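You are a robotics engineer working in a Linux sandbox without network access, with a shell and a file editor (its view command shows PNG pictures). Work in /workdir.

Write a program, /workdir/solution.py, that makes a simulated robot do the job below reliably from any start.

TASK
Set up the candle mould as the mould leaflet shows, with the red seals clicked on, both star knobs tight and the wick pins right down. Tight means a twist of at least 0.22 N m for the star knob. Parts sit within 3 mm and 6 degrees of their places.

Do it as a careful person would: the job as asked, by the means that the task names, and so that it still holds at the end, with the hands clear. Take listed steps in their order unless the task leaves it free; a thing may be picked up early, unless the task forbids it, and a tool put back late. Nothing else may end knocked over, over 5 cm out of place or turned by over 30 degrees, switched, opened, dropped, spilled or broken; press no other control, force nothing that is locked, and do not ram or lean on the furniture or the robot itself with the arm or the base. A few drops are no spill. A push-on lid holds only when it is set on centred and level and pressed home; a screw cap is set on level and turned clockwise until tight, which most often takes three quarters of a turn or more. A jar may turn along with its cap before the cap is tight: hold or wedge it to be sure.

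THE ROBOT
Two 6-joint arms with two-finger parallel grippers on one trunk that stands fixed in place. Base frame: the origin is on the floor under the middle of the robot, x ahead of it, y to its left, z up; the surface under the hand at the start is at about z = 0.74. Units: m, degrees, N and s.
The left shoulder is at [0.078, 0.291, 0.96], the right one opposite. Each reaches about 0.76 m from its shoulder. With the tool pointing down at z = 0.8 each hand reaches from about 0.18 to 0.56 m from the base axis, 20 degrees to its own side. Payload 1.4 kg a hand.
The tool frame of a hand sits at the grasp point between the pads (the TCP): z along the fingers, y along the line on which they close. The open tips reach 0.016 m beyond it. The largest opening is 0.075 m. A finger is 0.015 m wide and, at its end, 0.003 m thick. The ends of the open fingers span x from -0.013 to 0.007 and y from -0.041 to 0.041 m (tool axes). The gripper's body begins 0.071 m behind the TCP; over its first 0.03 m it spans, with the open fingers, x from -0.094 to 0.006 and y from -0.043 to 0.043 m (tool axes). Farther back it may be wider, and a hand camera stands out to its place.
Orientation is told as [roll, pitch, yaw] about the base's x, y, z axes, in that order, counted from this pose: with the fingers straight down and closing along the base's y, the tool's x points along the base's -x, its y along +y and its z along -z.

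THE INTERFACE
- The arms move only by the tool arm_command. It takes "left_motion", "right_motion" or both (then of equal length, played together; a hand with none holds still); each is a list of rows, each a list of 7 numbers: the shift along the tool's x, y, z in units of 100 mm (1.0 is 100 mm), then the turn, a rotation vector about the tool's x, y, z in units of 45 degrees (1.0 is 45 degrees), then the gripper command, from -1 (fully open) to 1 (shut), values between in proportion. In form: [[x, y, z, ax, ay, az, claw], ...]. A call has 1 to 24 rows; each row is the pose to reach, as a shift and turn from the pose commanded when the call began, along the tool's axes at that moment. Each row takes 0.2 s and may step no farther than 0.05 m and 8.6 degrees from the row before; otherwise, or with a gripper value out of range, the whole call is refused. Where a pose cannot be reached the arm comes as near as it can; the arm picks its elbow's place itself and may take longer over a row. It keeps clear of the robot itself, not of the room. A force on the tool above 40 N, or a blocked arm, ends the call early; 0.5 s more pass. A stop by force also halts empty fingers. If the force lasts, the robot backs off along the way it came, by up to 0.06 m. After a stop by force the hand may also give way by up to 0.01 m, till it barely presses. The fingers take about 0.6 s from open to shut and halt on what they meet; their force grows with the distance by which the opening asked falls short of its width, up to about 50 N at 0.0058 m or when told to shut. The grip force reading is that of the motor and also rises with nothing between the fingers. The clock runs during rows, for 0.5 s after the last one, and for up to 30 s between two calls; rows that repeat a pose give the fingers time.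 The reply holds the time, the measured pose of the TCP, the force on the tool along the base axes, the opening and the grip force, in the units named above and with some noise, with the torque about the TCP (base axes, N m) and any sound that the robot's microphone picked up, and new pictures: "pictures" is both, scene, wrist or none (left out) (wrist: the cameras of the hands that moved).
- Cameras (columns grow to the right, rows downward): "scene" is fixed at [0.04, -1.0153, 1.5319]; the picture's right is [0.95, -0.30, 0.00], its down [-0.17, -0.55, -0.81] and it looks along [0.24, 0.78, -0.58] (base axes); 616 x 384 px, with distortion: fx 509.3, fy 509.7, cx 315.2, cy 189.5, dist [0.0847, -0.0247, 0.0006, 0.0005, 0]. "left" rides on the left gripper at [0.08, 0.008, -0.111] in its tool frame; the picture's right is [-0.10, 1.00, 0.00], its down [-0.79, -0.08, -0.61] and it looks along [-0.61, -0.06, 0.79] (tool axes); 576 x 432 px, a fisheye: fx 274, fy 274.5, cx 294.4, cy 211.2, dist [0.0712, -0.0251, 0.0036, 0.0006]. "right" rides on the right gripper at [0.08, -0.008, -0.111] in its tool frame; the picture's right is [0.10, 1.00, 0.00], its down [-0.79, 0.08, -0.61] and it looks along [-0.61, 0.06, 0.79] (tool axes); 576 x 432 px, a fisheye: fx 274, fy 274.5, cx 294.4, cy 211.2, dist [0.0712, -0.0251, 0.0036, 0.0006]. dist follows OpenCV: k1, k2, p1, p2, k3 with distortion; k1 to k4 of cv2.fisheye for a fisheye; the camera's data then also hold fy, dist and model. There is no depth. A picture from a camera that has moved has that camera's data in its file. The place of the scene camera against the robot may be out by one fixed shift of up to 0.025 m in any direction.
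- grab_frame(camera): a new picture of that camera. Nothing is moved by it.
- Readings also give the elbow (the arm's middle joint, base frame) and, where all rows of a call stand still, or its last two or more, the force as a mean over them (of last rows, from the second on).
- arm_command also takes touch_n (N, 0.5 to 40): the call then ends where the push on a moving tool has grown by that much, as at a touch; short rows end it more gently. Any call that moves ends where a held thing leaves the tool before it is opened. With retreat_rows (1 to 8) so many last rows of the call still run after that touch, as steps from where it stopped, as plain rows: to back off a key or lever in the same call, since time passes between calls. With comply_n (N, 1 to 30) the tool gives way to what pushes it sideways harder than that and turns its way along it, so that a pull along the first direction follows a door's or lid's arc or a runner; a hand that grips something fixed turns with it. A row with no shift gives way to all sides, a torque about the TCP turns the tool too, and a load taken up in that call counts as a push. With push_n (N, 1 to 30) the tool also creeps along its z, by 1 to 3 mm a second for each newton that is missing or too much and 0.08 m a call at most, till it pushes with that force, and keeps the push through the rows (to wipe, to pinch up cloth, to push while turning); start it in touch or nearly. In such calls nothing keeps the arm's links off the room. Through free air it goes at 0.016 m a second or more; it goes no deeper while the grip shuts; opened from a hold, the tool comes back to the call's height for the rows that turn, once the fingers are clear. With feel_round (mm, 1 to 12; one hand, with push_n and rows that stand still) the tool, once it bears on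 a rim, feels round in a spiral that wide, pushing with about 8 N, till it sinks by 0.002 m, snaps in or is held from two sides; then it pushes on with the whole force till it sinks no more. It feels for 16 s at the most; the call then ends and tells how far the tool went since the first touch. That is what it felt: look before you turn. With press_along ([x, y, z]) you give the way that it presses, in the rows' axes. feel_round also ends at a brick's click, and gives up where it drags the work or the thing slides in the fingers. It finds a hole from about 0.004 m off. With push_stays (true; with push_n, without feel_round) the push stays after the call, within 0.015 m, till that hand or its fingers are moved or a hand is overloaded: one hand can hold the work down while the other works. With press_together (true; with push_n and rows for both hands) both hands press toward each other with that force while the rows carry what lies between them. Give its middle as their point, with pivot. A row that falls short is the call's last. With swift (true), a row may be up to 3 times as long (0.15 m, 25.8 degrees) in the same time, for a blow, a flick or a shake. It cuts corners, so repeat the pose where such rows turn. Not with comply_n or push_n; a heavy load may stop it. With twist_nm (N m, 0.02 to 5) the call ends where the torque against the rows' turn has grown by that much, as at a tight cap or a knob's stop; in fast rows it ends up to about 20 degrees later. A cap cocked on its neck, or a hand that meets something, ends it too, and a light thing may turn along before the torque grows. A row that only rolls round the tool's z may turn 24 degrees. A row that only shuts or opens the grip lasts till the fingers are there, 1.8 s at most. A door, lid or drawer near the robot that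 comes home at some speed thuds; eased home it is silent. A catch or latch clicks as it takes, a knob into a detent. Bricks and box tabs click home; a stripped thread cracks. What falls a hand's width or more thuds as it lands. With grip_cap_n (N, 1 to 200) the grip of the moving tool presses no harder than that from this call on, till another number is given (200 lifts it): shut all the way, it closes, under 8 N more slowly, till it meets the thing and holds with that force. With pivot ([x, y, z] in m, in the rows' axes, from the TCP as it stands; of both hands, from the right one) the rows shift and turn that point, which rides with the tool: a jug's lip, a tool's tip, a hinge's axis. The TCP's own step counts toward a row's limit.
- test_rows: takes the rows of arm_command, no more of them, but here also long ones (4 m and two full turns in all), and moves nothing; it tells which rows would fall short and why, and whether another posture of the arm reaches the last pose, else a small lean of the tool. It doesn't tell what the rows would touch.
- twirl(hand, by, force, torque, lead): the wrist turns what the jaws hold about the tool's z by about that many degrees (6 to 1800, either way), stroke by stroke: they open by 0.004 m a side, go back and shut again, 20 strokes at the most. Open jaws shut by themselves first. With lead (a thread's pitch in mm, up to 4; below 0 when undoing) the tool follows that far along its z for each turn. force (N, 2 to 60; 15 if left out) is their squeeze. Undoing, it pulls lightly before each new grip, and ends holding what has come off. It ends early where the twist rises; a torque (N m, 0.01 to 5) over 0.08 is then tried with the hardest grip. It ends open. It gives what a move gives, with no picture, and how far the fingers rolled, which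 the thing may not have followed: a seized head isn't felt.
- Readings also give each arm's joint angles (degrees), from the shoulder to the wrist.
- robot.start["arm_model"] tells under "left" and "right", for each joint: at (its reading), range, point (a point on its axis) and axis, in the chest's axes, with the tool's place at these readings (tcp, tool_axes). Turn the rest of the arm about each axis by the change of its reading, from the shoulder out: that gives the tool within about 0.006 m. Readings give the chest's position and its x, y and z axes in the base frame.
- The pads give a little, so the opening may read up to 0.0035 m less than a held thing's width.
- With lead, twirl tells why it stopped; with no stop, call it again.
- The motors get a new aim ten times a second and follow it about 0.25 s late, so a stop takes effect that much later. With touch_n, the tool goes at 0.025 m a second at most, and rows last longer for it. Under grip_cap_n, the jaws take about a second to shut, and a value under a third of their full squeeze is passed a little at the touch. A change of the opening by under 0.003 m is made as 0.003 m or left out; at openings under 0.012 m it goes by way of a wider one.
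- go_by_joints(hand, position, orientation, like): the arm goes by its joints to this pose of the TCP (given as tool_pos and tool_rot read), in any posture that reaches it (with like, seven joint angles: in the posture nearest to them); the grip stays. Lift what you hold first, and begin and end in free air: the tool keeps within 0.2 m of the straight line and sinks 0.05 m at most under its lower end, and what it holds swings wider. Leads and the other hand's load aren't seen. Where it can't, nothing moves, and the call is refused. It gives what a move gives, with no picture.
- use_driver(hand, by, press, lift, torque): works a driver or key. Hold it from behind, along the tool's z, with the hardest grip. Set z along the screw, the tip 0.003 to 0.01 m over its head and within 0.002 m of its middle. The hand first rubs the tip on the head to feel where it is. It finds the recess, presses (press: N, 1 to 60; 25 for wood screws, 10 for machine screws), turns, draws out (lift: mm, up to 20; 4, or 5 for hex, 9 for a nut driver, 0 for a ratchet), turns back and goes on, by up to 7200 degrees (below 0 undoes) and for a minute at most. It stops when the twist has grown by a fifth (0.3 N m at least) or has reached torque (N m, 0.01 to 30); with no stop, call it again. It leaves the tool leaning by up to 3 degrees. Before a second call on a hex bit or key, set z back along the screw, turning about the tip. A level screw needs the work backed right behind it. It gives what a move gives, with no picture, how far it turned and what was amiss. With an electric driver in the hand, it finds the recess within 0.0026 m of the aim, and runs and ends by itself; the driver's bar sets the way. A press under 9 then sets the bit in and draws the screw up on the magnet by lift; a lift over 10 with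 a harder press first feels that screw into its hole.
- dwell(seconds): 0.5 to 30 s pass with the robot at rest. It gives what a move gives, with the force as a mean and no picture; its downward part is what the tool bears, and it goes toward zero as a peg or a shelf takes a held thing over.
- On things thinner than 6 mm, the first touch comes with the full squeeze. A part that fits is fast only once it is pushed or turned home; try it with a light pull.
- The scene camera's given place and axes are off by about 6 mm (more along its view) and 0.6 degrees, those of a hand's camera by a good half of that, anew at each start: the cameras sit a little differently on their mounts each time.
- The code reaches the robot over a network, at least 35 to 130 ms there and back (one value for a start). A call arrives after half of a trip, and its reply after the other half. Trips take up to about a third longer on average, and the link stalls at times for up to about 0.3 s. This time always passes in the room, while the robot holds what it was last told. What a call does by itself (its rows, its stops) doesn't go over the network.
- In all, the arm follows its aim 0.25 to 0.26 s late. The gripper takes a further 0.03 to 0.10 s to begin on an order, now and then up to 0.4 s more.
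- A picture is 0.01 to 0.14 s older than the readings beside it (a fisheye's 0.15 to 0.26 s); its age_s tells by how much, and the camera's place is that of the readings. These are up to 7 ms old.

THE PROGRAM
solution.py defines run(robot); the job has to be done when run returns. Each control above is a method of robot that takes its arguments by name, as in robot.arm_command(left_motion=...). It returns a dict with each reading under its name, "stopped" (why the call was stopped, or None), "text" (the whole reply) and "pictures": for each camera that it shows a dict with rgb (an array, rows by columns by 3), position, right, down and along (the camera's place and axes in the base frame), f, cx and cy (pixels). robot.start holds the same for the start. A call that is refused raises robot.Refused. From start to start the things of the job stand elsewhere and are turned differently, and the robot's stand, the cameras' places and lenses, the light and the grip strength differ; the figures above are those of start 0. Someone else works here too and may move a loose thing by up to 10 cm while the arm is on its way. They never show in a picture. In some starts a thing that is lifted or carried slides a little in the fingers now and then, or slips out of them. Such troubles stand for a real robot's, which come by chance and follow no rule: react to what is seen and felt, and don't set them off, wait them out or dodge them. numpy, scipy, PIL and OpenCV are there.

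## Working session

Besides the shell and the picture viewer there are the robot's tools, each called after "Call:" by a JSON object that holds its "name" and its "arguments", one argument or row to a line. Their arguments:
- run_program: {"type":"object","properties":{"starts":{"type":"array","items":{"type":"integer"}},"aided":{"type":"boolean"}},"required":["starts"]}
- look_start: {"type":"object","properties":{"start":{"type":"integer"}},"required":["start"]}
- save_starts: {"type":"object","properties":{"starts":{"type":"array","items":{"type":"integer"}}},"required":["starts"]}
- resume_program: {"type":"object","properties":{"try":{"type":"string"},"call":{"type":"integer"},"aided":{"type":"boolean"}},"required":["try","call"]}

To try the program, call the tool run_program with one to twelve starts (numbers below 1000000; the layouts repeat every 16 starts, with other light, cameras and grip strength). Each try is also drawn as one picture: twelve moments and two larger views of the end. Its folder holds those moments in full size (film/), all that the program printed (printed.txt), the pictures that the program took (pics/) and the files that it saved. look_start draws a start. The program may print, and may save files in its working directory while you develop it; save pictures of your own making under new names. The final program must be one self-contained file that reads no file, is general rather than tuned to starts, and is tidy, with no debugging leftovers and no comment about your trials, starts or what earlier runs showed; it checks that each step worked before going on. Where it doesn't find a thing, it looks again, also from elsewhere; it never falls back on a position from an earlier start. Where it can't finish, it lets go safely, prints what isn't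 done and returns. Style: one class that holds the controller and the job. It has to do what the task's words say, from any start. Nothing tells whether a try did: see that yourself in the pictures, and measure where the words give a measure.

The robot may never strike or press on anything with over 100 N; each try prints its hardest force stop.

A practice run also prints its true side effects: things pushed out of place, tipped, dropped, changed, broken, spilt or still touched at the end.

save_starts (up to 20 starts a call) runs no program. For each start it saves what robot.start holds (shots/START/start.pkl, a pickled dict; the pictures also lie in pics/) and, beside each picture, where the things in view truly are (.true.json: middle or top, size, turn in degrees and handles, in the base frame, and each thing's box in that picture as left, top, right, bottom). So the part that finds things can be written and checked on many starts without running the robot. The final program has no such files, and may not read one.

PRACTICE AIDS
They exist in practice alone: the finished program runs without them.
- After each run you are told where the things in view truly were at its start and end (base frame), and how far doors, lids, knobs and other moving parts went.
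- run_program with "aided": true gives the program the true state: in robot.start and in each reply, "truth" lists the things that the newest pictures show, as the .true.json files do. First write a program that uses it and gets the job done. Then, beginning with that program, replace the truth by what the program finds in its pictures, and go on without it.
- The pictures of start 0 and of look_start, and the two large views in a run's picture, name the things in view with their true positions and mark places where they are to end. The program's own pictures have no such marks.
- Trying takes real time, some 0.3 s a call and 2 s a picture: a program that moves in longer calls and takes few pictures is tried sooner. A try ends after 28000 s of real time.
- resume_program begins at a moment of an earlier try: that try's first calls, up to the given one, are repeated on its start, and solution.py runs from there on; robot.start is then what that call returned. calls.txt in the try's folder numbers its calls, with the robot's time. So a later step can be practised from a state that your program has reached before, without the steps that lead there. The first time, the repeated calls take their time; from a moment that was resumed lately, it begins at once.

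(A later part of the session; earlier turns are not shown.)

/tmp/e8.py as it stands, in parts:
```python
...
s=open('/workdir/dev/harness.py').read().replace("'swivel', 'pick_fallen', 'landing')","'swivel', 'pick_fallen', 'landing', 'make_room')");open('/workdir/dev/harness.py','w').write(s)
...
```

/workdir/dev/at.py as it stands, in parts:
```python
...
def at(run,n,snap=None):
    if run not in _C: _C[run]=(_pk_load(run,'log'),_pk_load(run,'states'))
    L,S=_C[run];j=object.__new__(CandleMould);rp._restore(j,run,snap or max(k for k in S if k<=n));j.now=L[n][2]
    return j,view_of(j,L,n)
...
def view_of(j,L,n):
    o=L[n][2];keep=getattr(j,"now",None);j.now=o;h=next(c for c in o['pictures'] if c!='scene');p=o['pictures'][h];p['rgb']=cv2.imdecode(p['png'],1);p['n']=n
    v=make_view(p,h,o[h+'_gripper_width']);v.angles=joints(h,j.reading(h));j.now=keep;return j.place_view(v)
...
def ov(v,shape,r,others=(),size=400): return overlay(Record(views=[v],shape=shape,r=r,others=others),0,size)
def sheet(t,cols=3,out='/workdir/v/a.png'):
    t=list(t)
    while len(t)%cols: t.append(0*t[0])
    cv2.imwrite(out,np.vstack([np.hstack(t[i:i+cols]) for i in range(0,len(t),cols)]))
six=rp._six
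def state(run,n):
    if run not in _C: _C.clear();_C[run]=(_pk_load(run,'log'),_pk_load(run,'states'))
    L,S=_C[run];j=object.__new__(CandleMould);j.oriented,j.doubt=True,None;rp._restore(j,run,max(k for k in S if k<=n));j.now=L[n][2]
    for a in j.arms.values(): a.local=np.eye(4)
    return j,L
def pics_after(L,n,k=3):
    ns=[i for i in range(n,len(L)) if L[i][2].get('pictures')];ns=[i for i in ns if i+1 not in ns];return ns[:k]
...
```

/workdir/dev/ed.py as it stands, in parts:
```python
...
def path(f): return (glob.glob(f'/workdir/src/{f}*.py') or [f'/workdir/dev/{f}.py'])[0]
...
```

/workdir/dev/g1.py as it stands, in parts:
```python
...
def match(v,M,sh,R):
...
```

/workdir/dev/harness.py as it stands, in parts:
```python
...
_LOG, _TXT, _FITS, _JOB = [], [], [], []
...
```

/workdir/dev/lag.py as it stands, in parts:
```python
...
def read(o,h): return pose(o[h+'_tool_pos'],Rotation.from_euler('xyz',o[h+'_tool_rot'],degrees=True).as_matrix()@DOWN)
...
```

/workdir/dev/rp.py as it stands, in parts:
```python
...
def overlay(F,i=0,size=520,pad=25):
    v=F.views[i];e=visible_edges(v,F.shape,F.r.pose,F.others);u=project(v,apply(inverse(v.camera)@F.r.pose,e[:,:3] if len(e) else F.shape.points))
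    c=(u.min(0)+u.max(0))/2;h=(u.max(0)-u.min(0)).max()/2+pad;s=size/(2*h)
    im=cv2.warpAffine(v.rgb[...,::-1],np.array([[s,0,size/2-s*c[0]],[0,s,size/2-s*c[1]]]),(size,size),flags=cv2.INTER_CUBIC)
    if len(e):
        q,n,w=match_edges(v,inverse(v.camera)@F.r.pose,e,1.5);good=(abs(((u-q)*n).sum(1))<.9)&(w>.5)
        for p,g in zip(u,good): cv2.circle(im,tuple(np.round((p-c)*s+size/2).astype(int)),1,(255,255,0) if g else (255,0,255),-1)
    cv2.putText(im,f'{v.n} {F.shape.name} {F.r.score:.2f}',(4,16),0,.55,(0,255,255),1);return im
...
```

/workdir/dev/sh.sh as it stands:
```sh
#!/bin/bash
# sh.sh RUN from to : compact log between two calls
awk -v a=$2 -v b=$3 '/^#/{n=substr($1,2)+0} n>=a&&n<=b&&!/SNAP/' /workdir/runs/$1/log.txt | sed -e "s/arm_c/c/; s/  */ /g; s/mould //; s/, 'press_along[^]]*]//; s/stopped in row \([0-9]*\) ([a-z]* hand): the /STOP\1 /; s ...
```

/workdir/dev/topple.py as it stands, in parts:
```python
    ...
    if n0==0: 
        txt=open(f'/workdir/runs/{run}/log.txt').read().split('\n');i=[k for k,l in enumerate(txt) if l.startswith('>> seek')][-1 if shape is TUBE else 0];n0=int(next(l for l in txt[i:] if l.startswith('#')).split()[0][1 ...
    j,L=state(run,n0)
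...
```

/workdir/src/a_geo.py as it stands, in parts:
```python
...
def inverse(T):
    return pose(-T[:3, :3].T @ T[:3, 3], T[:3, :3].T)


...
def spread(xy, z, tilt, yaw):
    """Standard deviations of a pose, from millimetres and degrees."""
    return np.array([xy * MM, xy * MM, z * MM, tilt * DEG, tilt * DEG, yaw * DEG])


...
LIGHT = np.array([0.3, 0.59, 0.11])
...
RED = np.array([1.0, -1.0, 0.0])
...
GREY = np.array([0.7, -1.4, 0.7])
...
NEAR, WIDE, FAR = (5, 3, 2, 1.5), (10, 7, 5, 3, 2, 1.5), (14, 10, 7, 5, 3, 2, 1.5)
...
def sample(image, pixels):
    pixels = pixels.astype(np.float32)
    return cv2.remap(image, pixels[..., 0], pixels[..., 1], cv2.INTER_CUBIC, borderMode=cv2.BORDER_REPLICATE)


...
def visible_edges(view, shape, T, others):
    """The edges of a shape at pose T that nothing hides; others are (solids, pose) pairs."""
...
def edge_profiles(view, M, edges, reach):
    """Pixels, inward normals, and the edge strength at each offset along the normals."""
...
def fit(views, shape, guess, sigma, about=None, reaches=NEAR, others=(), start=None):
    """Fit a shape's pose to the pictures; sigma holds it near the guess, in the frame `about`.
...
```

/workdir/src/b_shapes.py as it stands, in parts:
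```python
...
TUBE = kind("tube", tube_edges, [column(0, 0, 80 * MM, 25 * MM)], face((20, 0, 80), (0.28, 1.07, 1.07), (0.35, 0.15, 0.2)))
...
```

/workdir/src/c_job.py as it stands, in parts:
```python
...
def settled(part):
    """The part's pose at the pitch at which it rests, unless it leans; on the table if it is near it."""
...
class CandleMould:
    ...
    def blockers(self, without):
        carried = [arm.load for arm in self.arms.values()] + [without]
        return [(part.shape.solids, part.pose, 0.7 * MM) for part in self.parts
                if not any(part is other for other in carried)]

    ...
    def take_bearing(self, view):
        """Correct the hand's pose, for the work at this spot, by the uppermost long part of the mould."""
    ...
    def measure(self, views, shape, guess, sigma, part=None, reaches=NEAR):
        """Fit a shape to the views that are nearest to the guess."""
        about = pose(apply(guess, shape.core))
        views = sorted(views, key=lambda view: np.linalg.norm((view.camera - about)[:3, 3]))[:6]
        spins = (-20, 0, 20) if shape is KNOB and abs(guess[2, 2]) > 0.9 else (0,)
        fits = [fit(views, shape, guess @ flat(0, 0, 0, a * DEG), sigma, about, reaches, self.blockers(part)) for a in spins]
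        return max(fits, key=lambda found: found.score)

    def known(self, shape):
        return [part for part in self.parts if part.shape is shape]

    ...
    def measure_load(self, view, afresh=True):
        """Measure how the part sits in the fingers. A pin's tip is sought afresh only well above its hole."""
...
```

View /workdir/v/a.png

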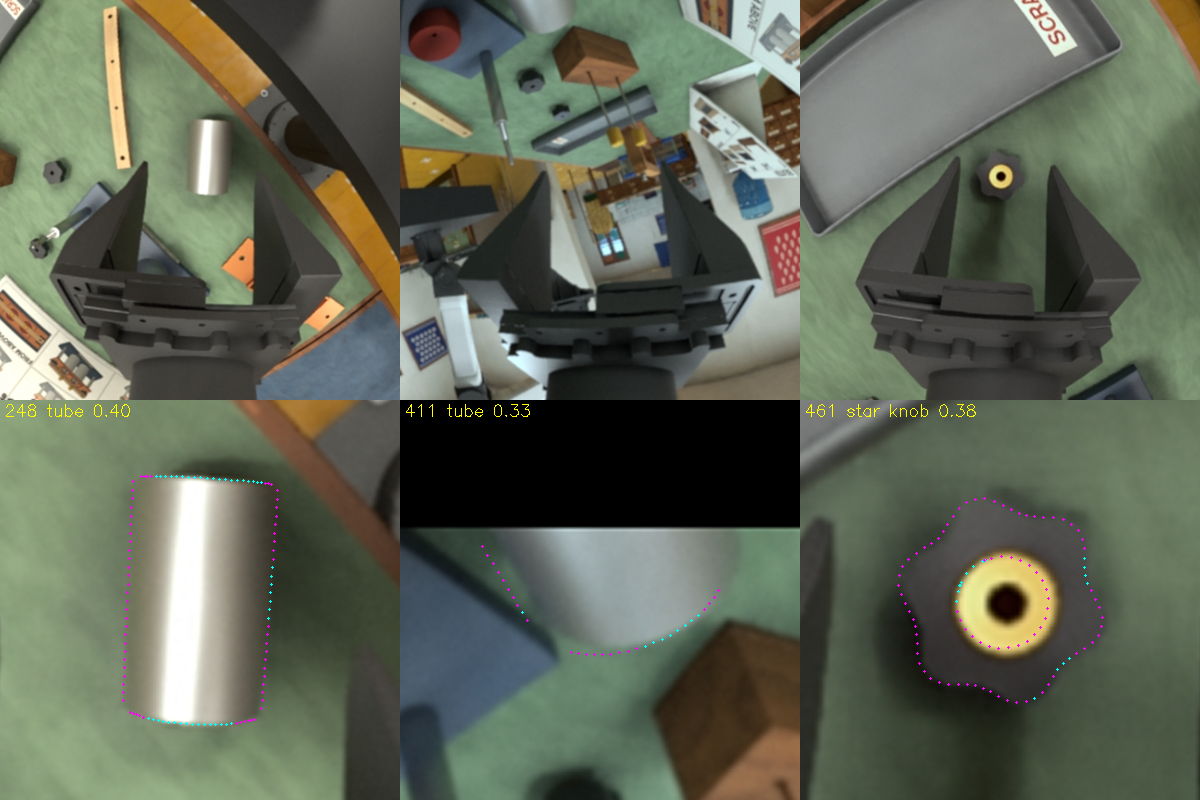

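```bash
cd /workdir; cat > dev/t1.py <<'E'
import sys;sys.path.insert(0,'/workdir/dev')
from at import *
t=[]
for run,n in (('027_start47',218),('027_start48',285)):
    j,v=at(run,n);rp._KEEP=True;rp._FITS.clear();j.take_bearing(v)
    try: j.measure_load(v,False)
    except RuntimeError as e: print(e)
    F=rp._FITS[-1];print(F.r.score,F.r.seen,six(inverse(j.arms[v.hand].gripped)@j.arms[v.hand].held))
    t+=[cv2.resize(v.rgb[...,::-1],(667,500))[:,83:583],overlay(F,0,500)]
sheet(t,2)
E
python3 dev/t1.py; dev/sh.sh 027_start47 205 218 | grep -v "fit base" | cut -c1-170;  dev/sh.sh 027_start48 274 285 | grep -v "fit base"| cut -c1-170
```

```text
the tube does not show in the fingers
0.23704947122786765 159 [-0.9 -1.3 1.7][-1.0 0.8 0.2]
the seal does not show in the fingers
0.23799049376257359 64 [-0.9 -0.8 -1.3][-0.7 0.4 0.3]
#205 454s l c2 [92.8 245.3 171.1] [-29 -15 -0] F [-0 -0 0] [0.01 -0.02 0.00] w67.8 0N 
#206 455s l c1P [92.8 245.3 171.1] [-29 -15 -0] F [-0 -1 -0] [0.01 0.01 0.04] w67.8 0N 
 fit tube v[206] s0.92/193 b0.2 [99.9 242.4 -0.7][0.0 -0.2 -28.9] d [2.8 -0.0 -0.7] [-0.0 -0.2 0.0]
#207 456s l c4 [94.4 244.6 111.0] [-29 -15 0] F [0 -1 1] [-0.03 0.04 0.03] w67.8 0N 
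#208 457s l c1P [94.3 244.6 111.0] [-29 -15 0] F [1 -0 0] [-0.03 0.01 0.01] w67.8 0N 
 fit tube v[208] s0.78/193 b-0.0 [99.8 241.3 -0.9][-0.0 -0.1 -28.8] d [0.1 -1.1 -0.9] [-0.1 -0.1 0.0]
#209 458s l c1 [93.7 245.0 108.1] [-29 -15 0] F [-2 1 1] [0.00 -0.02 0.02] w67.8 0N 
#210 460s l c6 {'touch_n': 12} [94.0 244.7 82.7] [-29 -15 0] F [1 1 1] [0.00 0.00 0.05] w67.8 0N 
#211 461s l c3 [94.1 244.2 75.8] [-29 -15 0] F [-3 2 0] [0.00 -0.01 0.01] w67.8 0N 
#212 462s l c2 {'grip_cap_n': 60} [94.9 244.3 75.6] [-29 -15 0] F [-0 -0 2] [-0.04 0.00 -0.02] w49.4 52N 
#213 464s l c4 [94.1 244.4 93.8] [-29 -15 0] load[99.0 241.8 18.3][0.2 0.0 -29.0] F [2 -1 -1] [0.01 0.04 -0.01] w48.9 52N 
 true tube [98 243 42] 33.0 1 foot 1
#214 465s l c1P [94.0 244.4 93.7] [-29 -15 0] load[98.9 241.8 18.2][0.2 0.0 -29.0] F [2 0 -1] [0.02 0.03 0.00] w48.9 52N 
 true tube [98 243 42] 33.0 1 foot 1
 fit tube v[214] s0.29/160 b0.0 [97.8 240.9 19.0][-0.6 1.0 -28.7] d [-1.1 -0.8 0.8] [-0.5 1.1 0.3]
>> fit_part left
>> bring left
#215 469s l c17 [-2.4 35.1 123.5] [-60 -16 1] load[0.5 29.7 48.8][-0.1 0.0 -59.6] F [0 -1 -0] [0.01 0.06 0.03] w48.9 52N 
 true tube [1 31 72] 2.0 1 foot 31
>> line_up left
#216 470s l c1P [-2.6 35.3 123.0] [-60 -16 1] load[0.3 29.9 48.3][-0.1 0.0 -59.6] F [-0 -0 -1] [0.01 0.02 -0.01] w48.9 52N 
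 true tube [1 31 71] 2.0 1 foot 31
 fit tube v[216] s0.28/159 b-0.2 [0.9 31.1 48.5][0.0 0.1 -59.5] d [-1.6 0.1 1.7] [0.2 1.3 0.2]
 lined [0.9 31.1 48.5][0.0 0.1 -59.5]
#217 472s l c4 [-2.4 35.7 112.6] [-60 -15 1] load[-0.0 30.7 38.8][0.1 0.3 -59.9] F [-1 -0 -0] [0.02 0.01 -0.02] w48.9 52N 
 true tube [1 31 62] 2.0 1 foot 22
>> line_up left
#218 473s l c1P [-2.4 35.7 112.5] [-60 -15 1] load[-0.0 30.7 38.7][0.1 0.3 -59.9] F [-0 1 -0] [0.01 0.01 0.00] w48.9 52N 
 true tube [1 31 62] 2.0 1 foot 21
 fit tube v[218] s0.24/159 b-0.1 [0.6 31.4 38.7][0.2 0.4 -59.8] d [-1.6 0.3 1.5] [0.4 1.3 0.2]
!! line_up the tube does not show in the fingers
!! bring the tube does not show in the fingers
!! fit_part the tube does not show in the fingers
!! install the tube does not show in the fingers
>> put_down left
>> landing left
 plan landing cost 6 left 0 [-155 -46 74][-30 -16 0]
#274 524s l c1 [-4.9 -22.3 42.2] [-61 -35 1] load[-1.1 -28.6 21.3][0.2 0.5 -60.1] F [1 -1 -2] [0.05 0.01 0.04] w40.9 50N 
 true seal [-1 -30 34] -62.0 21 foot 17
 true seal [0 30 24] 167.0 0 foot 14
#275 525s l c1P [-4.9 -22.2 42.1] [-61 -35 1] load[-1.1 -28.5 21.2][0.2 0.5 -60.1] F [1 -1 -2] [0.00 0.01 0.05] w40.9 50N 
 true seal [-1 -30 34] -62.0 21 foot 17
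 true seal [0 30 24] 167.0 0 foot 14
 fit seal v[275] s0.34/56 b0.2 [-2.3 -26.6 21.7][0.1 0.9 -60.3] d [-1.0 0.1 -1.0] [0.8 1.3 0.3]
#276 528s l c2 [-4.1 -23.6 44.8] [-61 -36 1] load[-0.4 -30.1 24.0][0.0 0.1 -60.2] F [2 -2 -1] [0.06 0.00 -0.03] w40.9 50N 
 true seal [2 -32 37] -61.0 20 foot 20
 true seal [0 30 24] 167.0 0 foot 14
#277 528s l c1P [-4.4 -23.8 44.7] [-61 -36 1] load[-0.7 -30.3 23.9][-0.0 0.2 -60.3] F [2 -1 -1] [0.00 0.01 -0.02] w40.9 50N 
 true seal [2 -32 37] -61.0 20 foot 20
 true seal [0 30 24] 167.0 0 foot 14
 fit seal v[277] s0.35/62 b0.0 [1.1 -31.5 23.7][-0.1 -0.3 -60.1] d [-1.1 0.3 -1.1] [0.4 1.0 0.3]
#278 530s l c1 [-4.0 -23.8 42.6] [-61 -36 1] load[-0.4 -29.9 21.8][-0.0 -0.3 -60.1] F [2 -2 -2] [0.02 0.04 0.02] w40.9 50N 
 true seal [0 -31 35] -61.0 20 foot 18
 true seal [0 30 24] 167.0 0 foot 14
#279 531s l c1P [-4.3 -23.4 42.6] [-61 -36 1] load[-0.7 -29.6 21.8][0.0 -0.2 -60.1] F [1 -2 -1] [0.01 0.02 -0.04] w40.9 50N 
 true seal [0 -30 35] -61.0 20 foot 18
 true seal [0 30 24] 167.0 0 foot 14
 fit seal v[279] s0.34/59 b0.2 [-0.8 -30.0 21.1][-0.4 -0.6 -60.1] d [-0.8 -0.1 -1.4] [-0.2 0.7 0.3]
 lined [-0.8 -30.0 21.1][-0.4 -0.6 -60.1]
#280 534s l c4 {'touch_n': 5} [-2.9 -24.5 36.8] [-61 -36 1] load[1.0 -31.0 15.7][-0.5 -0.6 -60.0] F [1 -1 2] [0.01 -0.03 -0.01] w40.9 50N STOP4 force on the tool changed 
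 true seal [2 -32 31] -61.0 20 foot 14
 true seal [0 30 24] 167.0 0 foot 14
#281 538s l c12 {'push_n': 28} [-2.9 -25.8 31.4] [-60 -36 -0] load[0.6 -32.6 10.3][-1.3 -0.2 -60.3] F [-10 13 28] [-0.09 -0.16 0.04] w40.9 50N 
 true seal [3 -33 30] -62.0 19 foot 14
 true seal [0 30 24] 167.0 0 foot 14
#282 539s l c5 [-2.7 -24.8 38.4] [-61 -35 2] load[1.2 -31.1 17.2][0.4 -0.4 -59.5] F [0 0 -1] [-0.02 0.01 -0.01] w40.9 50N 
 true seal [3 -31 31] -60.0 20 foot 14
 true seal [0 30 24] 167.0 0 foot 14
>> line_up left
#283 540s l c1P [-2.7 -24.7 38.4] [-61 -35 2] load[1.2 -31.0 17.2][0.4 -0.4 -59.5] F [1 -0 -1] [-0.03 -0.01 -0.02] w40.9 50N 
 true seal [3 -31 31] -60.0 20 foot 14
 true seal [0 30 24] 167.0 0 foot 14
 fit seal v[283] s0.38/51 b0.0 [1.4 -30.3 17.3][0.5 -0.2 -59.5] d [-1.1 0.4 -1.3] [0.0 0.8 0.3]
 lined [1.4 -30.3 17.3][0.5 -0.2 -59.5]
#284 542s l c2 [-3.4 -22.2 42.3] [-61 -35 1] load[0.2 -27.9 21.1][0.7 0.1 -59.8] F [2 -1 -1] [0.03 0.01 0.03] w40.9 50N 
 true seal [1 -29 35] -61.0 21 foot 18
 true seal [0 30 24] 167.0 0 foot 14
>> line_up left
#285 543s l c1P [-3.5 -22.1 42.3] [-61 -35 1] load[0.1 -27.8 21.1][0.7 0.1 -59.8] F [1 -2 -1] [-0.01 -0.02 0.02] w40.9 50N 
 true seal [1 -29 35] -61.0 21 foot 18
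 true seal [0 30 24] 167.0 0 foot 14
 fit seal v[285] s0.24/64 b0.1 [0.1 -28.3 21.5][1.3 0.5 -59.8] d [-0.6 0.3 -1.2] [0.6 0.9 0.2]
!! line_up the seal does not show in the fingers
!! bring the seal does not show in the fingers
!! fit_part the seal does not show in the fingers
!! install the seal does not show in the fingers
>> put_down left
>> landing left
 plan landing cost 6 left 0 [-56 203 21][-30 -35 0]
```

View /workdir/v/a.png

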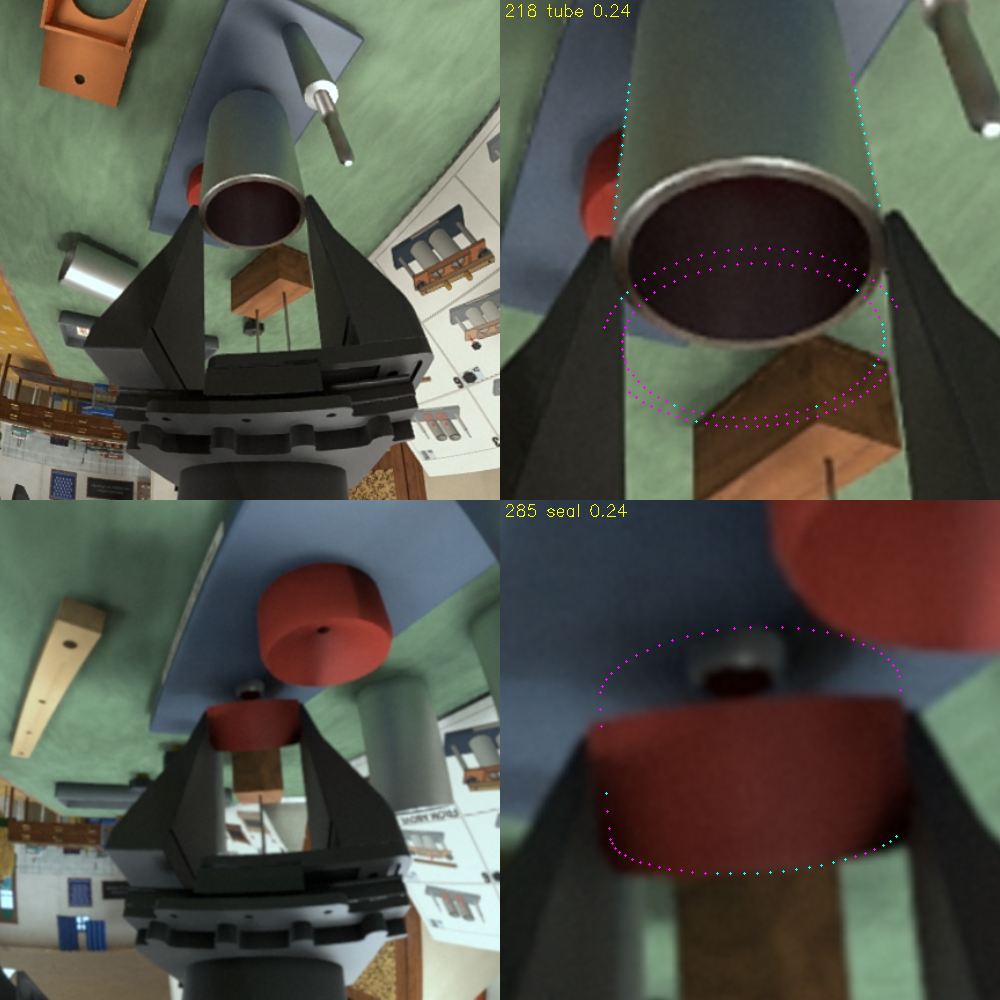

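```bash
cd /workdir; cat > dev/slides.py <<'E'
import re,glob,sys,collections,numpy as np
S=collections.defaultdict(list)
for f in sorted(glob.glob('/workdir/runs/02[2-9]*/log.txt')+glob.glob('/workdir/runs/0[3-9]*/log.txt')):
    L=open(f).read().split('\n');last=None
    for i,l in enumerate(L):
        m=re.match(r'#(\d+) .*arm_c1P .*load\[([^\]]*)\]\[([^\]]*)\]',l)
        if not m: continue
        n=int(m[1]);p=np.array(m[2].split(),float);tr=[];fit=None
        for k in L[i+1:i+9]:
            if k.startswith('#') or k.startswith('>>'): break
            t=re.match(r'\s+true (.*) \[([^\]]*)\] (\S+) (\d+) foot (-?\d+)',k)
            if t: tr.append((np.linalg.norm(np.array(t[2].split(),float)[:2]-p[:2])+.2*abs(float(t[5])-p[2]),t[1],int(t[4]),int(t[5])))
            q=re.match(r'\s+fit (.*) v\[\d+\] s([\d.]+)/(\d+) b\S+ \[([^\]]*)\]\[([^\]]*)\]',k)
            if q: fit=q
        if not fit or fit[1]=='mould base': continue
        S[fit[1]].append(float(fit[2]))
        if tr:
            _,name,tilt,foot=min(tr);z=float(fit[4].split()[2]);r=np.hypot(*np.array(fit[5].split(),float)[:2])
            if (abs(tilt-r)>4 or abs(foot-z)>5 or float(fit[2])<.45) and (f,name)!=last: print(f.split('/')[3],n,fit[1],fit[2],'tilt',tilt,round(r),'foot',foot,z);last=(f,name)
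for k,v in S.items(): print(k,len(v),np.percentile(v,[1,5,10,25,50,90]).round(2))
E
python3 dev/slides.py
```

```text
022_start16 52 seal 0.41 tilt 0 0 foot 16 17.1
023_start17 55 seal 0.33 tilt 0 1 foot 15 17.3
023_start18 51 seal 0.29 tilt 1 0 foot 16 17.6
023_start19 88 seal 0.39 tilt 0 0 foot 17 17.2
023_start20 57 seal 0.27 tilt 0 0 foot 15 17.3
023_start22 54 seal 0.37 tilt 0 0 foot 15 16.7
023_start22 534 wick pin 0.96 tilt 1 6 foot 147 147.9
023_start31 101 seal 0.48 tilt 179 0 foot 18 18.2
024_start21 56 seal 0.36 tilt 0 1 foot 16 17.8
024_start23 127 seal 0.48 tilt 180 2 foot 14 16.1
024_start24 51 seal 0.43 tilt 0 0 foot 16 16.3
024_start25 144 seal 0.57 tilt 11 3 foot 18 24.7
024_start26 56 seal 0.41 tilt 0 0 foot 14 15.2
024_start27 92 seal 0.42 tilt 0 1 foot 15 17.0
024_start28 52 seal 0.38 tilt 0 0 foot 16 17.1
024_start29 56 seal 0.35 tilt 0 0 foot 18 17.9
024_start29 167 tube 0.53 tilt 0 4 foot 15 17.6
024_start30 116 seal 0.71 tilt 9 1 foot 21 26.1
024_start33 431 wick bar 0.90 tilt 6 11 foot 20 21.5
024_start36 57 seal 0.44 tilt 0 0 foot 15 15.7
024_start36 122 tube 0.42 tilt 0 0 foot 17 16.9
025_start25 52 seal 0.40 tilt 0 0 foot 16 15.9
025_start34 96 seal 0.41 tilt 0 0 foot 16 16.6
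026_start37 56 seal 0.35 tilt 0 1 foot 16 17.3
026_start40 51 seal 0.43 tilt 0 0 foot 17 17.7
026_start44 53 seal 0.41 tilt 0 0 foot 17 16.6
027_start45 357 tube 0.64 tilt 179 2 foot 16 18.9
027_start45 727 wick pin 1.00 tilt 10 4 foot 13 12.7
027_start47 214 tube 0.29 tilt 1 1 foot 1 19.0
027_start48 52 seal 0.39 tilt 0 0 foot 16 16.4
seal 475 [0.3  0.33 0.37 0.54 0.8  0.95]
tube 279 [0.39 0.53 0.56 0.63 0.71 0.86]
pouring plate 78 [0.77 0.8  0.82 0.88 0.92 0.94]
star knob 189 [0.65 0.69 0.71 0.78 0.82 0.91]
wick bar 71 [0.75 0.82 0.84 0.88 0.9  0.92]
wick pin 312 [0.87 0.9  0.91 0.93 0.95 0.98]
```

```bash
cd /workdir; dev/sh.sh 027_start48 245 273 | grep -v "fit base\|\[0 30 24\]"| cut -c1-170 | awk '/true/{printf "   | %s\n",$0;next}{print}' | tail -50
```

```text
   |  true seal [1 -29 37] -61.0 21 foot 20
>> line_up left
#256 494s l c1P [-3.3 -23.5 45.0] [-61 -35 1] load[0.6 -29.5 23.6][0.3 0.1 -59.9] F [-1 1 -0] [-0.02 -0.01 0.00] w40.9 50N 
   |  true seal [2 -30 38] -61.0 21 foot 21
#257 495s l c1P [-3.3 -23.6 45.1] [-61 -35 1] load[0.6 -29.6 23.7][0.2 -0.0 -59.9] F [-0 0 -0] [-0.03 -0.05 0.03] w40.9 50N 
   |  true seal [2 -30 38] -61.0 21 foot 21
 fit seal v[257] s0.33/61 b0.2 [0.6 -29.3 24.5][0.6 0.9 -60.0] d [-1.0 0.1 -1.2] [0.4 1.3 0.4]
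#258 497s l c1 [-4.4 -20.6 41.3] [-61 -35 1] load[-0.9 -26.7 20.2][0.5 0.9 -59.9] F [2 -3 -1] [0.00 0.00 0.02] w40.9 50N 
   |  true seal [0 -28 33] -61.0 21 foot 16
#259 498s l c1P [-4.4 -20.5 41.3] [-61 -35 1] load[-0.9 -26.6 20.2][0.5 0.9 -59.9] F [3 -2 -1] [-0.02 -0.02 0.02] w40.9 50N 
   |  true seal [0 -28 33] -61.0 21 foot 16
 fit seal v[259] s0.35/53 b0.1 [-1.7 -26.9 19.4][0.4 -0.1 -60.0] d [-0.8 0.3 -1.4] [-0.2 0.6 0.2]
#260 500s l c2 [-2.4 -24.7 45.2] [-61 -36 1] load[1.5 -30.7 24.0][0.2 -0.8 -60.1] F [-1 1 -0] [-0.03 -0.02 0.01] w40.9 50N 
   |  true seal [3 -31 38] -61.0 20 foot 21
#261 501s l c1P [-2.4 -24.7 45.0] [-61 -36 1] load[1.5 -30.7 23.8][0.2 -0.8 -60.1] F [-1 1 -0] [-0.04 -0.02 -0.01] w40.9 50N 
   |  true seal [3 -31 38] -61.0 20 foot 21
 fit seal v[261] s0.36/61 b0.0 [2.3 -30.5 24.2][0.3 -0.4 -60.0] d [-1.1 0.4 -1.4] [0.0 0.7 0.2]
#262 503s l c1 [-1.6 -24.3 45.3] [-61 -35 1] load[2.0 -30.1 24.2][0.4 -0.2 -59.9] F [-2 1 0] [-0.01 0.03 -0.01] w40.9 50N 
   |  true seal [3 -31 38] -61.0 20 foot 22
#263 504s l c1P [-1.5 -24.3 45.3] [-61 -35 1] load[2.1 -30.1 24.2][0.4 -0.2 -59.9] F [-1 2 0] [0.02 -0.08 -0.02] w40.9 50N 
   |  true seal [3 -31 38] -61.0 20 foot 22
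 fit seal v[263] s0.31/62 b0.1 [2.4 -30.5 24.3][0.1 -0.9 -60.1] d [-0.7 0.2 -1.6] [-0.4 0.3 0.2]
#264 506s l c1 [-2.6 -24.9 45.3] [-61 -35 1] load[1.3 -30.8 23.9][0.1 -0.4 -60.0] F [-1 0 0] [0.01 -0.03 -0.03] w40.9 50N 
   |  true seal [2 -31 38] -61.0 21 foot 21
#265 507s l c1P [-2.6 -24.9 45.3] [-61 -35 1] load[1.3 -30.8 23.9][0.1 -0.4 -60.0] F [-2 1 0] [-0.02 -0.05 -0.01] w40.9 50N 
   |  true seal [2 -31 38] -61.0 21 foot 21
 fit seal v[265] s0.33/59 b0.1 [1.2 -30.7 24.2][-0.1 -0.4 -60.1] d [-0.9 0.1 -1.5] [-0.5 0.5 0.3]
 lined [1.2 -30.7 24.2][-0.1 -0.4 -60.1]
#266 510s l c4 {'touch_n': 5} [-2.5 -25.0 38.6] [-61 -35 1] load[1.2 -31.1 17.2][-0.1 -0.4 -60.1] F [-0 2 0] [0.02 -0.08 0.01] w40.9 50N STOP4 force on the tool changed b
   |  true seal [2 -32 31] -61.0 21 foot 14
#267 513s l c12 {'push_n': 28} [-2.9 -26.0 33.2] [-60 -35 0] load[0.6 -32.2 11.8][-0.6 -0.1 -60.0] F [-9 12 28] [-0.06 -0.15 0.04] w40.9 50N 
   |  true seal [3 -33 31] -61.0 20 foot 14
#268 515s l c5 [-2.7 -26.3 38.9] [-61 -35 1] load[1.1 -32.5 17.6][-0.3 -0.6 -59.9] F [1 -1 -1] [-0.03 -0.05 0.00] w40.9 51N 
   |  true seal [2 -33 31] -61.0 21 foot 14
>> line_up left
#269 516s l c1P [-2.8 -26.3 38.9] [-61 -35 1] load[1.0 -32.5 17.6][-0.3 -0.6 -59.9] F [2 -1 -2] [-0.02 -0.02 -0.03] w40.9 50N 
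   |  true seal [2 -33 31] -61.0 21 foot 14
 fit seal v[269] s0.35/53 b0.1 [1.3 -32.2 17.0][-0.2 -0.3 -59.6] d [-0.9 0.1 -1.4] [-0.4 0.7 0.3]
 lined [1.3 -32.2 17.0][-0.2 -0.3 -59.6]
#270 518s l c3 [-5.7 -22.0 41.7] [-61 -34 1] load[-2.3 -27.8 20.4][0.4 0.8 -60.0] F [0 -3 -1] [0.01 0.02 0.00] w40.9 50N 
   |  true seal [-2 -29 34] -61.0 22 foot 16
>> line_up left
#271 519s l c1P [-5.7 -22.0 41.8] [-61 -34 1] load[-2.3 -27.8 20.5][0.4 0.8 -60.0] F [2 -2 -1] [-0.01 -0.02 -0.02] w40.9 50N 
   |  true seal [-2 -29 34] -61.0 22 foot 16
 fit seal v[271] s0.33/59 b0.0 [-2.9 -27.8 20.1][0.9 1.1 -60.2] d [-1.0 0.4 -1.3] [0.2 0.6 0.2]
#272 521s l c1 [-5.4 -21.5 42.9] [-61 -34 1] load[-1.9 -27.0 21.7][0.8 0.9 -60.0] F [2 -2 -1] [-0.01 0.00 0.04] w40.9 50N 
   |  true seal [-2 -29 35] -61.0 22 foot 18
#273 522s l c1P [-5.5 -21.4 42.9] [-61 -34 1] load[-2.0 -26.9 21.7][0.8 0.9 -60.0] F [2 -2 -0] [0.02 0.03 0.02] w40.9 50N 
   |  true seal [-2 -29 35] -61.0 22 foot 18
 fit seal v[273] s0.31/62 b0.2 [-3.0 -27.9 22.1][0.9 1.4 -59.9] d [-0.7 0.1 -1.1] [0.5 1.0 0.3]
```

```bash
cd /workdir; grep -A1 "^#.*load\[" runs/027_start48/log.txt | awk '/^#/{n=substr($1,2)+0; l=$0} /true seal/&&n>190&&n<256{print substr(l,1,120), "|", $0}' | sed 's/  */ /g' | cut -c1-200 | head -24; grep "fit seal v\[2[0-5][0-9]\]" runs/027_start48/log.txt | head -8 | cut -c1-120
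```

```text
   fit seal v[201] s0.35/53 b0.0 [-3.9 -24.4 20.8][0.8 1.8 -60.0] d [-0.9 0.4 -1.2] [0.1 0.5 0.2]
   fit seal v[203] s0.35/52 b0.1 [-3.0 -25.5 19.7][0.1 0.7 -60.0] d [-0.9 0.1 -1.4] [-0.3 0.5 0.3]
   fit seal v[205] s0.34/53 b0.0 [-2.6 -26.0 19.7][0.7 1.5 -60.0] d [-1.0 0.4 -1.3] [0.1 0.6 0.2]
   fit seal v[207] s0.33/56 b0.1 [-1.2 -29.5 18.5][0.6 1.1 -59.7] d [-0.7 0.3 -1.2] [0.2 0.8 0.2]
   fit seal v[211] s0.33/53 b0.0 [2.0 -33.1 16.9][-0.2 -1.2 -60.0] d [-0.9 0.3 -1.4] [-0.3 0.4 0.2]
   fit seal v[213] s0.32/55 b0.1 [-2.6 -26.8 20.0][0.5 0.8 -60.0] d [-0.7 0.1 -1.4] [-0.3 0.3 0.2]
   fit seal v[216] s0.33/62 b0.1 [-1.0 -28.8 24.2][0.7 1.1 -59.7] d [-1.0 0.3 -1.1] [0.2 0.9 0.3]
   fit seal v[218] s0.34/56 b0.2 [-2.5 -25.6 22.1][0.4 0.6 -60.2] d [-0.8 0.1 -1.1] [0.5 0.9 0.2]
```

```bash
cd /workdir; awk '/^#/{n=substr($1,2)+0; if(n>=178&&n<=200)printf "\n%s",substr($0,1,135)} /true seal/&&!/\[0 30 24\]/&&n>=178&&n<=200{printf " | %s",$0} /fit seal/&&n>=178&&n<=200{printf "\n%s",substr($0,1,70)}' runs/027_start48/log.txt | sed 's/  */ /g; s/arm_//'
```

```text
#178 372s l c1P [-5.4 -24.7 44.7] [-60 -39 -0] load[-1.2 -31.4 24.7][-0.6 -0.1 -60.2] F [-2 2 0] [-0.04 -0.02 0.01] w41.5 50N sto
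 fit seal v[178] s0.94/69 b0.4 [-2.0 -31.3 27.4][3.2 5.5 -60.0] d [-
#179 374s l c2 [-4.1 -20.7 36.5] [-60 -44 0] load[-0.1 -27.8 19.1][0.5 0.7 -59.8] F [2 -2 -2] [0.04 -0.01 -0.02] w41.5 50N stops 
#180 375s l c1P [-4.1 -20.6 36.4] [-60 -44 0] load[-0.1 -27.7 19.0][0.5 0.8 -59.8] F [1 -2 -2] [0.03 0.00 0.05] w41.5 50N stops s
 fit seal v[180] s0.40/55 b0.2 [1.2 -28.3 16.4][-3.4 -5.1 -59.8] d [
#181 376s l c3 [-4.9 -26.2 47.5] [-61 -39 0] load[-0.2 -33.1 27.4][-0.8 -0.9 -60.2] F [-2 2 0] [-0.03 -0.01 0.01] w40.9 50N stops
#182 377s l c1P [-4.9 -26.2 47.7] [-61 -39 0] load[-0.2 -33.1 27.6][-0.8 -0.9 -60.2] F [-0 0 1] [-0.02 0.02 -0.04] w40.9 50N stop
 fit seal v[182] s0.98/57 b0.5 [-1.1 -33.6 30.0][2.8 4.4 -59.9] d [-
#183 379s l c3 [-4.3 -20.7 36.5] [-61 -43 1] load[-0.1 -28.1 19.0][0.8 0.7 -59.8] F [3 -3 -2] [0.02 0.01 -0.01] w40.9 50N stops s
#184 380s l c1P [-4.3 -20.6 36.2] [-61 -43 1] load[-0.2 -28.0 18.7][0.7 0.8 -59.8] F [1 -2 -1] [0.01 0.02 0.00] w40.9 50N stops s
 fit seal v[184] s0.44/52 b0.1 [0.4 -27.6 16.9][-2.2 -3.8 -60.1] d [
#185 382s l c4 {'touch_n': 5} [-5.4 -21.3 34.5] [-60 -41 -0] load[-0.9 -28.6 15.2][-1.7 -1.9 -60.3] F [0 -1 -0] [0.03 0.03 -0.01] w
#186 384s l c12 {'push_n': 28, 'press_along': [0.66, 0.0, 0.75]} [-5.8 -22.1 32.2] [-60 -41 -1] load[-1.6 -29.6 12.9][-2.6 -1.7 -60
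#187 385s l c4 [-6.3 -20.5 50.3] [-60 -38 0] load[-2.2 -26.9 30.5][0.1 0.5 -59.8] F [-2 0 0] [0.02 0.00 -0.02] w40.9 50N stops so
#188 386s l c1P [-6.5 -20.9 50.7] [-60 -38 0] load[-2.3 -27.3 31.0][0.1 0.4 -59.9] F [0 0 -0] [-0.05 0.02 -0.01] w40.9 50N stops 
 fit seal v[188] s0.98/58 b0.4 [-3.3 -26.9 32.7][2.7 4.8 -59.8] d [-
#189 388s l c4 [-4.4 -20.2 38.1] [-61 -43 1] load[-0.3 -27.3 20.7][1.0 0.5 -59.7] F [-1 1 -1] [-0.02 -0.05 0.02] w40.9 50N stops 
#190 388s l c1P [-4.0 -20.5 38.6] [-61 -43 1] load[0.1 -27.6 21.2][1.0 0.4 -59.8] F [-1 1 -1] [0.02 -0.02 0.00] w40.9 50N stops s
#191 389s l c1P [-3.7 -20.4 38.6] [-61 -43 1] load[0.4 -27.5 21.2][1.0 0.4 -59.8] F [-1 -0 -0] [0.00 -0.03 -0.01] w40.9 50N stops
 fit seal v[191] s0.94/48 b0.3 [0.7 -27.7 21.0][0.4 -0.2 -59.7] d [-
#192 390s l c1 [-4.0 -22.1 39.3] [-61 -43 1] load[0.3 -29.5 21.7][0.2 -0.3 -60.0] F [-0 1 0] [0.00 -0.02 0.02] w40.9 50N stops so
#193 391s l c1P [-4.0 -22.1 39.4] [-61 -43 1] load[0.3 -29.6 21.8][0.2 -0.3 -60.0] F [-1 1 -0] [0.00 -0.03 0.01] w40.9 50N stops 
 fit seal v[193] s0.98/46 b0.4 [0.3 -29.7 21.8][0.3 -0.4 -60.0] d [-
#194 393s l c4 {'touch_n': 5} [-3.6 -23.4 36.0] [-61 -43 1] load[0.7 -31.1 18.4][0.2 -0.6 -60.0] F [-2 2 0] [-0.02 -0.02 0.04] w40.
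#195 396s l c12 {'push_n': 28, 'press_along': [0.69, -0.01, 0.73]} [15.0 -50.9 24.2] [-63 -52 2] load[20.5 -60.8 8.2][-4.0 -8.7 -60
#196 398s l c9 [-5.4 -20.8 34.8] [-60 -41 0] load[-1.6 -27.8 16.9][1.2 2.2 -59.9] F [2 -4 1] [-0.13 -0.08 0.01] w40.9 51N stops s
#197 399s l c1P [-5.3 -20.8 35.0] [-60 -41 0] load[-1.5 -27.8 17.1][1.3 2.2 -59.8] F [2 -2 2] [-0.08 -0.06 -0.01] w40.9 50N stops
 fit seal v[197] s0.28/51 b0.1 [-0.8 -28.4 15.2][-2.6 -3.8 -59.7] d 
#198 401s l c3 [-8.0 -19.3 39.6] [-60 -35 0] load[-4.5 -25.1 18.9][0.4 1.6 -59.6] F [0 -0 3] [-0.15 -0.04 -0.01] w40.9 50N stops 
#199 401s l c1P [-8.0 -19.3 39.6] [-60 -35 0] load[-4.5 -25.1 18.9][0.4 1.6 -59.6] F [0 -1 3] [-0.11 -0.03 -0.02] w40.9 50N stops
 fit seal v[199] s0.32/57 b0.1 [-4.1 -27.4 19.8][-0.2 0.4 -59.3] d [
#200 403s l c2 [-6.0 -20.8 41.6] [-60 -34 1] load[-2.6 -26.4 20.2][0.5 1.5 -59.7] F [-1 1 2] [-0.08 -0.03 0.01] w40.9 50N stops s
```

```bash
cd /workdir; cat > dev/t2.py <<'E'
import sys,re;sys.path.insert(0,'/workdir/dev')
from at import *
rows=[];t=[]
for run in ('027_start45','027_start46','027_start47','027_start48'):
    txt=open(f'/workdir/runs/{run}/log.txt').read().split('\n')
    i=next(k for k,l in enumerate(txt) if l.startswith('>> turn_over tube'));n0=int(txt[i+1].split()[1])
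    j,L=state(run,n0);p=next(p for p in j.known(TUBE) if p.loose)
    ns=pics_after(L,n0+1,2)
    if run[-2:] in('46','48'): ns=ns[:1]+pics_after(L,ns[0]+1,3)
    for n in ns:
        v=view_of(j,L,n);r=j.measure([v],TUBE,settled(p),spread(3,1,3,4),p,WIDE)
        e=visible_edges(v,TUBE,r.pose,j.blockers(p));M=inverse(v.camera)@r.pose
        t.append(ov(v,TUBE,r,j.blockers(p),240))
        fl=e[np.abs(e[:,5])>.9]
        for s in (1,-1):
            f=fl[fl[:,5]*s>0]
            if len(f)<5: continue
            px,nr,off,_=edge_profiles(v,M,f,4);prof=np.array([sample(v.colour,(px+o*nr)[None])[0].mean(0) for o in (-4,-2.5,-1,1,2.5,4,6)])
            print(run[-2:],n,s,'%.2f'%r.score,'L',(prof@LIGHT).round(2),'G',(prof@GREY).round(2),'R',(prof@RED).round(2))
sheet(t,6)
E
python3 dev/t2.py
```

```text
45 326 1 0.56 L [0.83 0.82 0.81 0.82 0.83 0.86 0.93] G [0.03 0.03 0.04 0.07 0.09 0.12 0.16] R [0.02 0.02 0.03 0.06 0.09 0.11 0.14]
45 326 -1 0.56 L [0.42 0.4  0.4  0.53 0.56 0.56 0.57] G [-0.01 -0.01  0.01  0.07  0.1   0.11  0.13] R [0.   0.01 0.06 0.2  0.25 0.25 0.22]
45 328 1 0.60 L [0.79 0.79 0.77 0.73 0.74 0.75 0.77] G [0.03 0.03 0.03 0.03 0.04 0.06 0.08] R [0.01 0.02 0.02 0.04 0.05 0.06 0.08]
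45 328 -1 0.60 L [0.26 0.24 0.26 0.48 0.53 0.53 0.53] G [-0.01 -0.01  0.    0.08  0.1   0.1   0.11] R [0.01 0.02 0.07 0.19 0.24 0.25 0.24]
46 248 1 0.40 L [0.81 0.8  0.79 0.75 0.76 0.78 0.84] G [0.04 0.04 0.04 0.06 0.09 0.11 0.15] R [0.02 0.02 0.03 0.07 0.1  0.12 0.15]
46 248 -1 0.40 L [0.41 0.4  0.41 0.42 0.45 0.48 0.55] G [-0.01 -0.    0.01  0.06  0.08  0.1   0.13] R [-0.    0.    0.02  0.06  0.09  0.1   0.11]
46 251 1 0.47 L [0.9  0.9  0.87 0.83 0.87 0.93 1.06] G [0.03 0.04 0.07 0.13 0.17 0.21 0.26] R [0.02 0.03 0.06 0.13 0.17 0.19 0.21]
46 251 -1 0.47 L [0.39 0.38 0.37 0.45 0.46 0.46 0.49] G [-0.01 -0.01 -0.    0.02  0.03  0.05  0.08] R [-0.   -0.    0.01  0.04  0.05  0.06  0.09]
46 253 1 0.54 L [0.84 0.83 0.83 0.77 0.76 0.79 0.84] G [0.04 0.04 0.05 0.07 0.1  0.13 0.16] R [0.02 0.02 0.03 0.07 0.1  0.13 0.16]
46 253 -1 0.54 L [0.5  0.48 0.49 0.53 0.54 0.56 0.62] G [-0.   -0.    0.01  0.05  0.07  0.1   0.13] R [-0.    0.    0.02  0.07  0.09  0.1   0.12]
46 255 1 0.43 L [0.78 0.76 0.75 0.73 0.72 0.72 0.71] G [0.02 0.02 0.02 0.02 0.02 0.03 0.04] R [0.01 0.01 0.01 0.01 0.01 0.02 0.05]
46 255 -1 0.43 L [0.65 0.6  0.63 0.72 0.81 0.95 1.16] G [0.05 0.1  0.13 0.17 0.2  0.24 0.3 ] R [0.05 0.1  0.13 0.15 0.17 0.18 0.2 ]
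47 259 1 0.93 L [0.34 0.33 0.36 0.59 0.67 0.73 0.88] G [0.01 0.01 0.01 0.07 0.1  0.13 0.19] R [0.01 0.01 0.01 0.05 0.07 0.09 0.13]
47 259 -1 0.93 L [0.59 0.57 0.57 0.68 0.72 0.76 0.83] G [0.01 0.01 0.02 0.07 0.1  0.12 0.16] R [0.   0.   0.01 0.05 0.08 0.1  0.13]
47 261 1 0.90 L [0.46 0.46 0.52 0.73 0.77 0.81 0.92] G [0.02 0.02 0.04 0.1  0.11 0.14 0.18] R [0.02 0.01 0.03 0.07 0.09 0.11 0.13]
47 261 -1 0.90 L [0.45 0.44 0.51 0.69 0.71 0.71 0.74] G [-0.01 -0.01  0.    0.05  0.05  0.06  0.09] R [-0.   -0.    0.    0.03  0.03  0.04  0.07]
48 411 -1 0.33 L [0.44 0.48 0.54 0.61 0.64 0.63 0.61] G [0.04 0.02 0.01 0.01 0.02 0.05 0.13] R [-0.02 -0.02 -0.01 -0.01 -0.01  0.01  0.06]
48 416 1 0.55 L [0.98 0.98 0.99 1.   1.03 1.1  1.24] G [0.03 0.04 0.08 0.18 0.23 0.26 0.31] R [0.02 0.03 0.06 0.15 0.19 0.21 0.22]
48 416 -1 0.55 L [0.46 0.44 0.44 0.48 0.48 0.48 0.53] G [-0.01 -0.01  0.    0.03  0.05  0.07  0.1 ] R [-0.   -0.    0.    0.02  0.03  0.05  0.07]
48 418 1 0.57 L [0.94 0.94 0.94 0.94 0.97 1.02 1.13] G [0.02 0.03 0.07 0.16 0.2  0.23 0.27] R [0.02 0.02 0.06 0.14 0.17 0.18 0.2 ]
48 418 -1 0.57 L [0.46 0.45 0.44 0.46 0.47 0.48 0.52] G [-0.01 -0.01  0.    0.04  0.06  0.07  0.1 ] R [-0.   -0.01  0.    0.02  0.04  0.05  0.07]
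48 420 1 0.54 L [0.93 0.92 0.91 0.9  0.93 0.96 1.02] G [0.02 0.03 0.06 0.13 0.16 0.18 0.21] R [0.01 0.02 0.04 0.11 0.14 0.16 0.17]
48 420 -1 0.54 L [0.61 0.61 0.6  0.57 0.59 0.63 0.7 ] G [0.   0.   0.03 0.08 0.12 0.15 0.17] R [-0.    0.    0.02  0.06  0.09  0.11  0.14]
```

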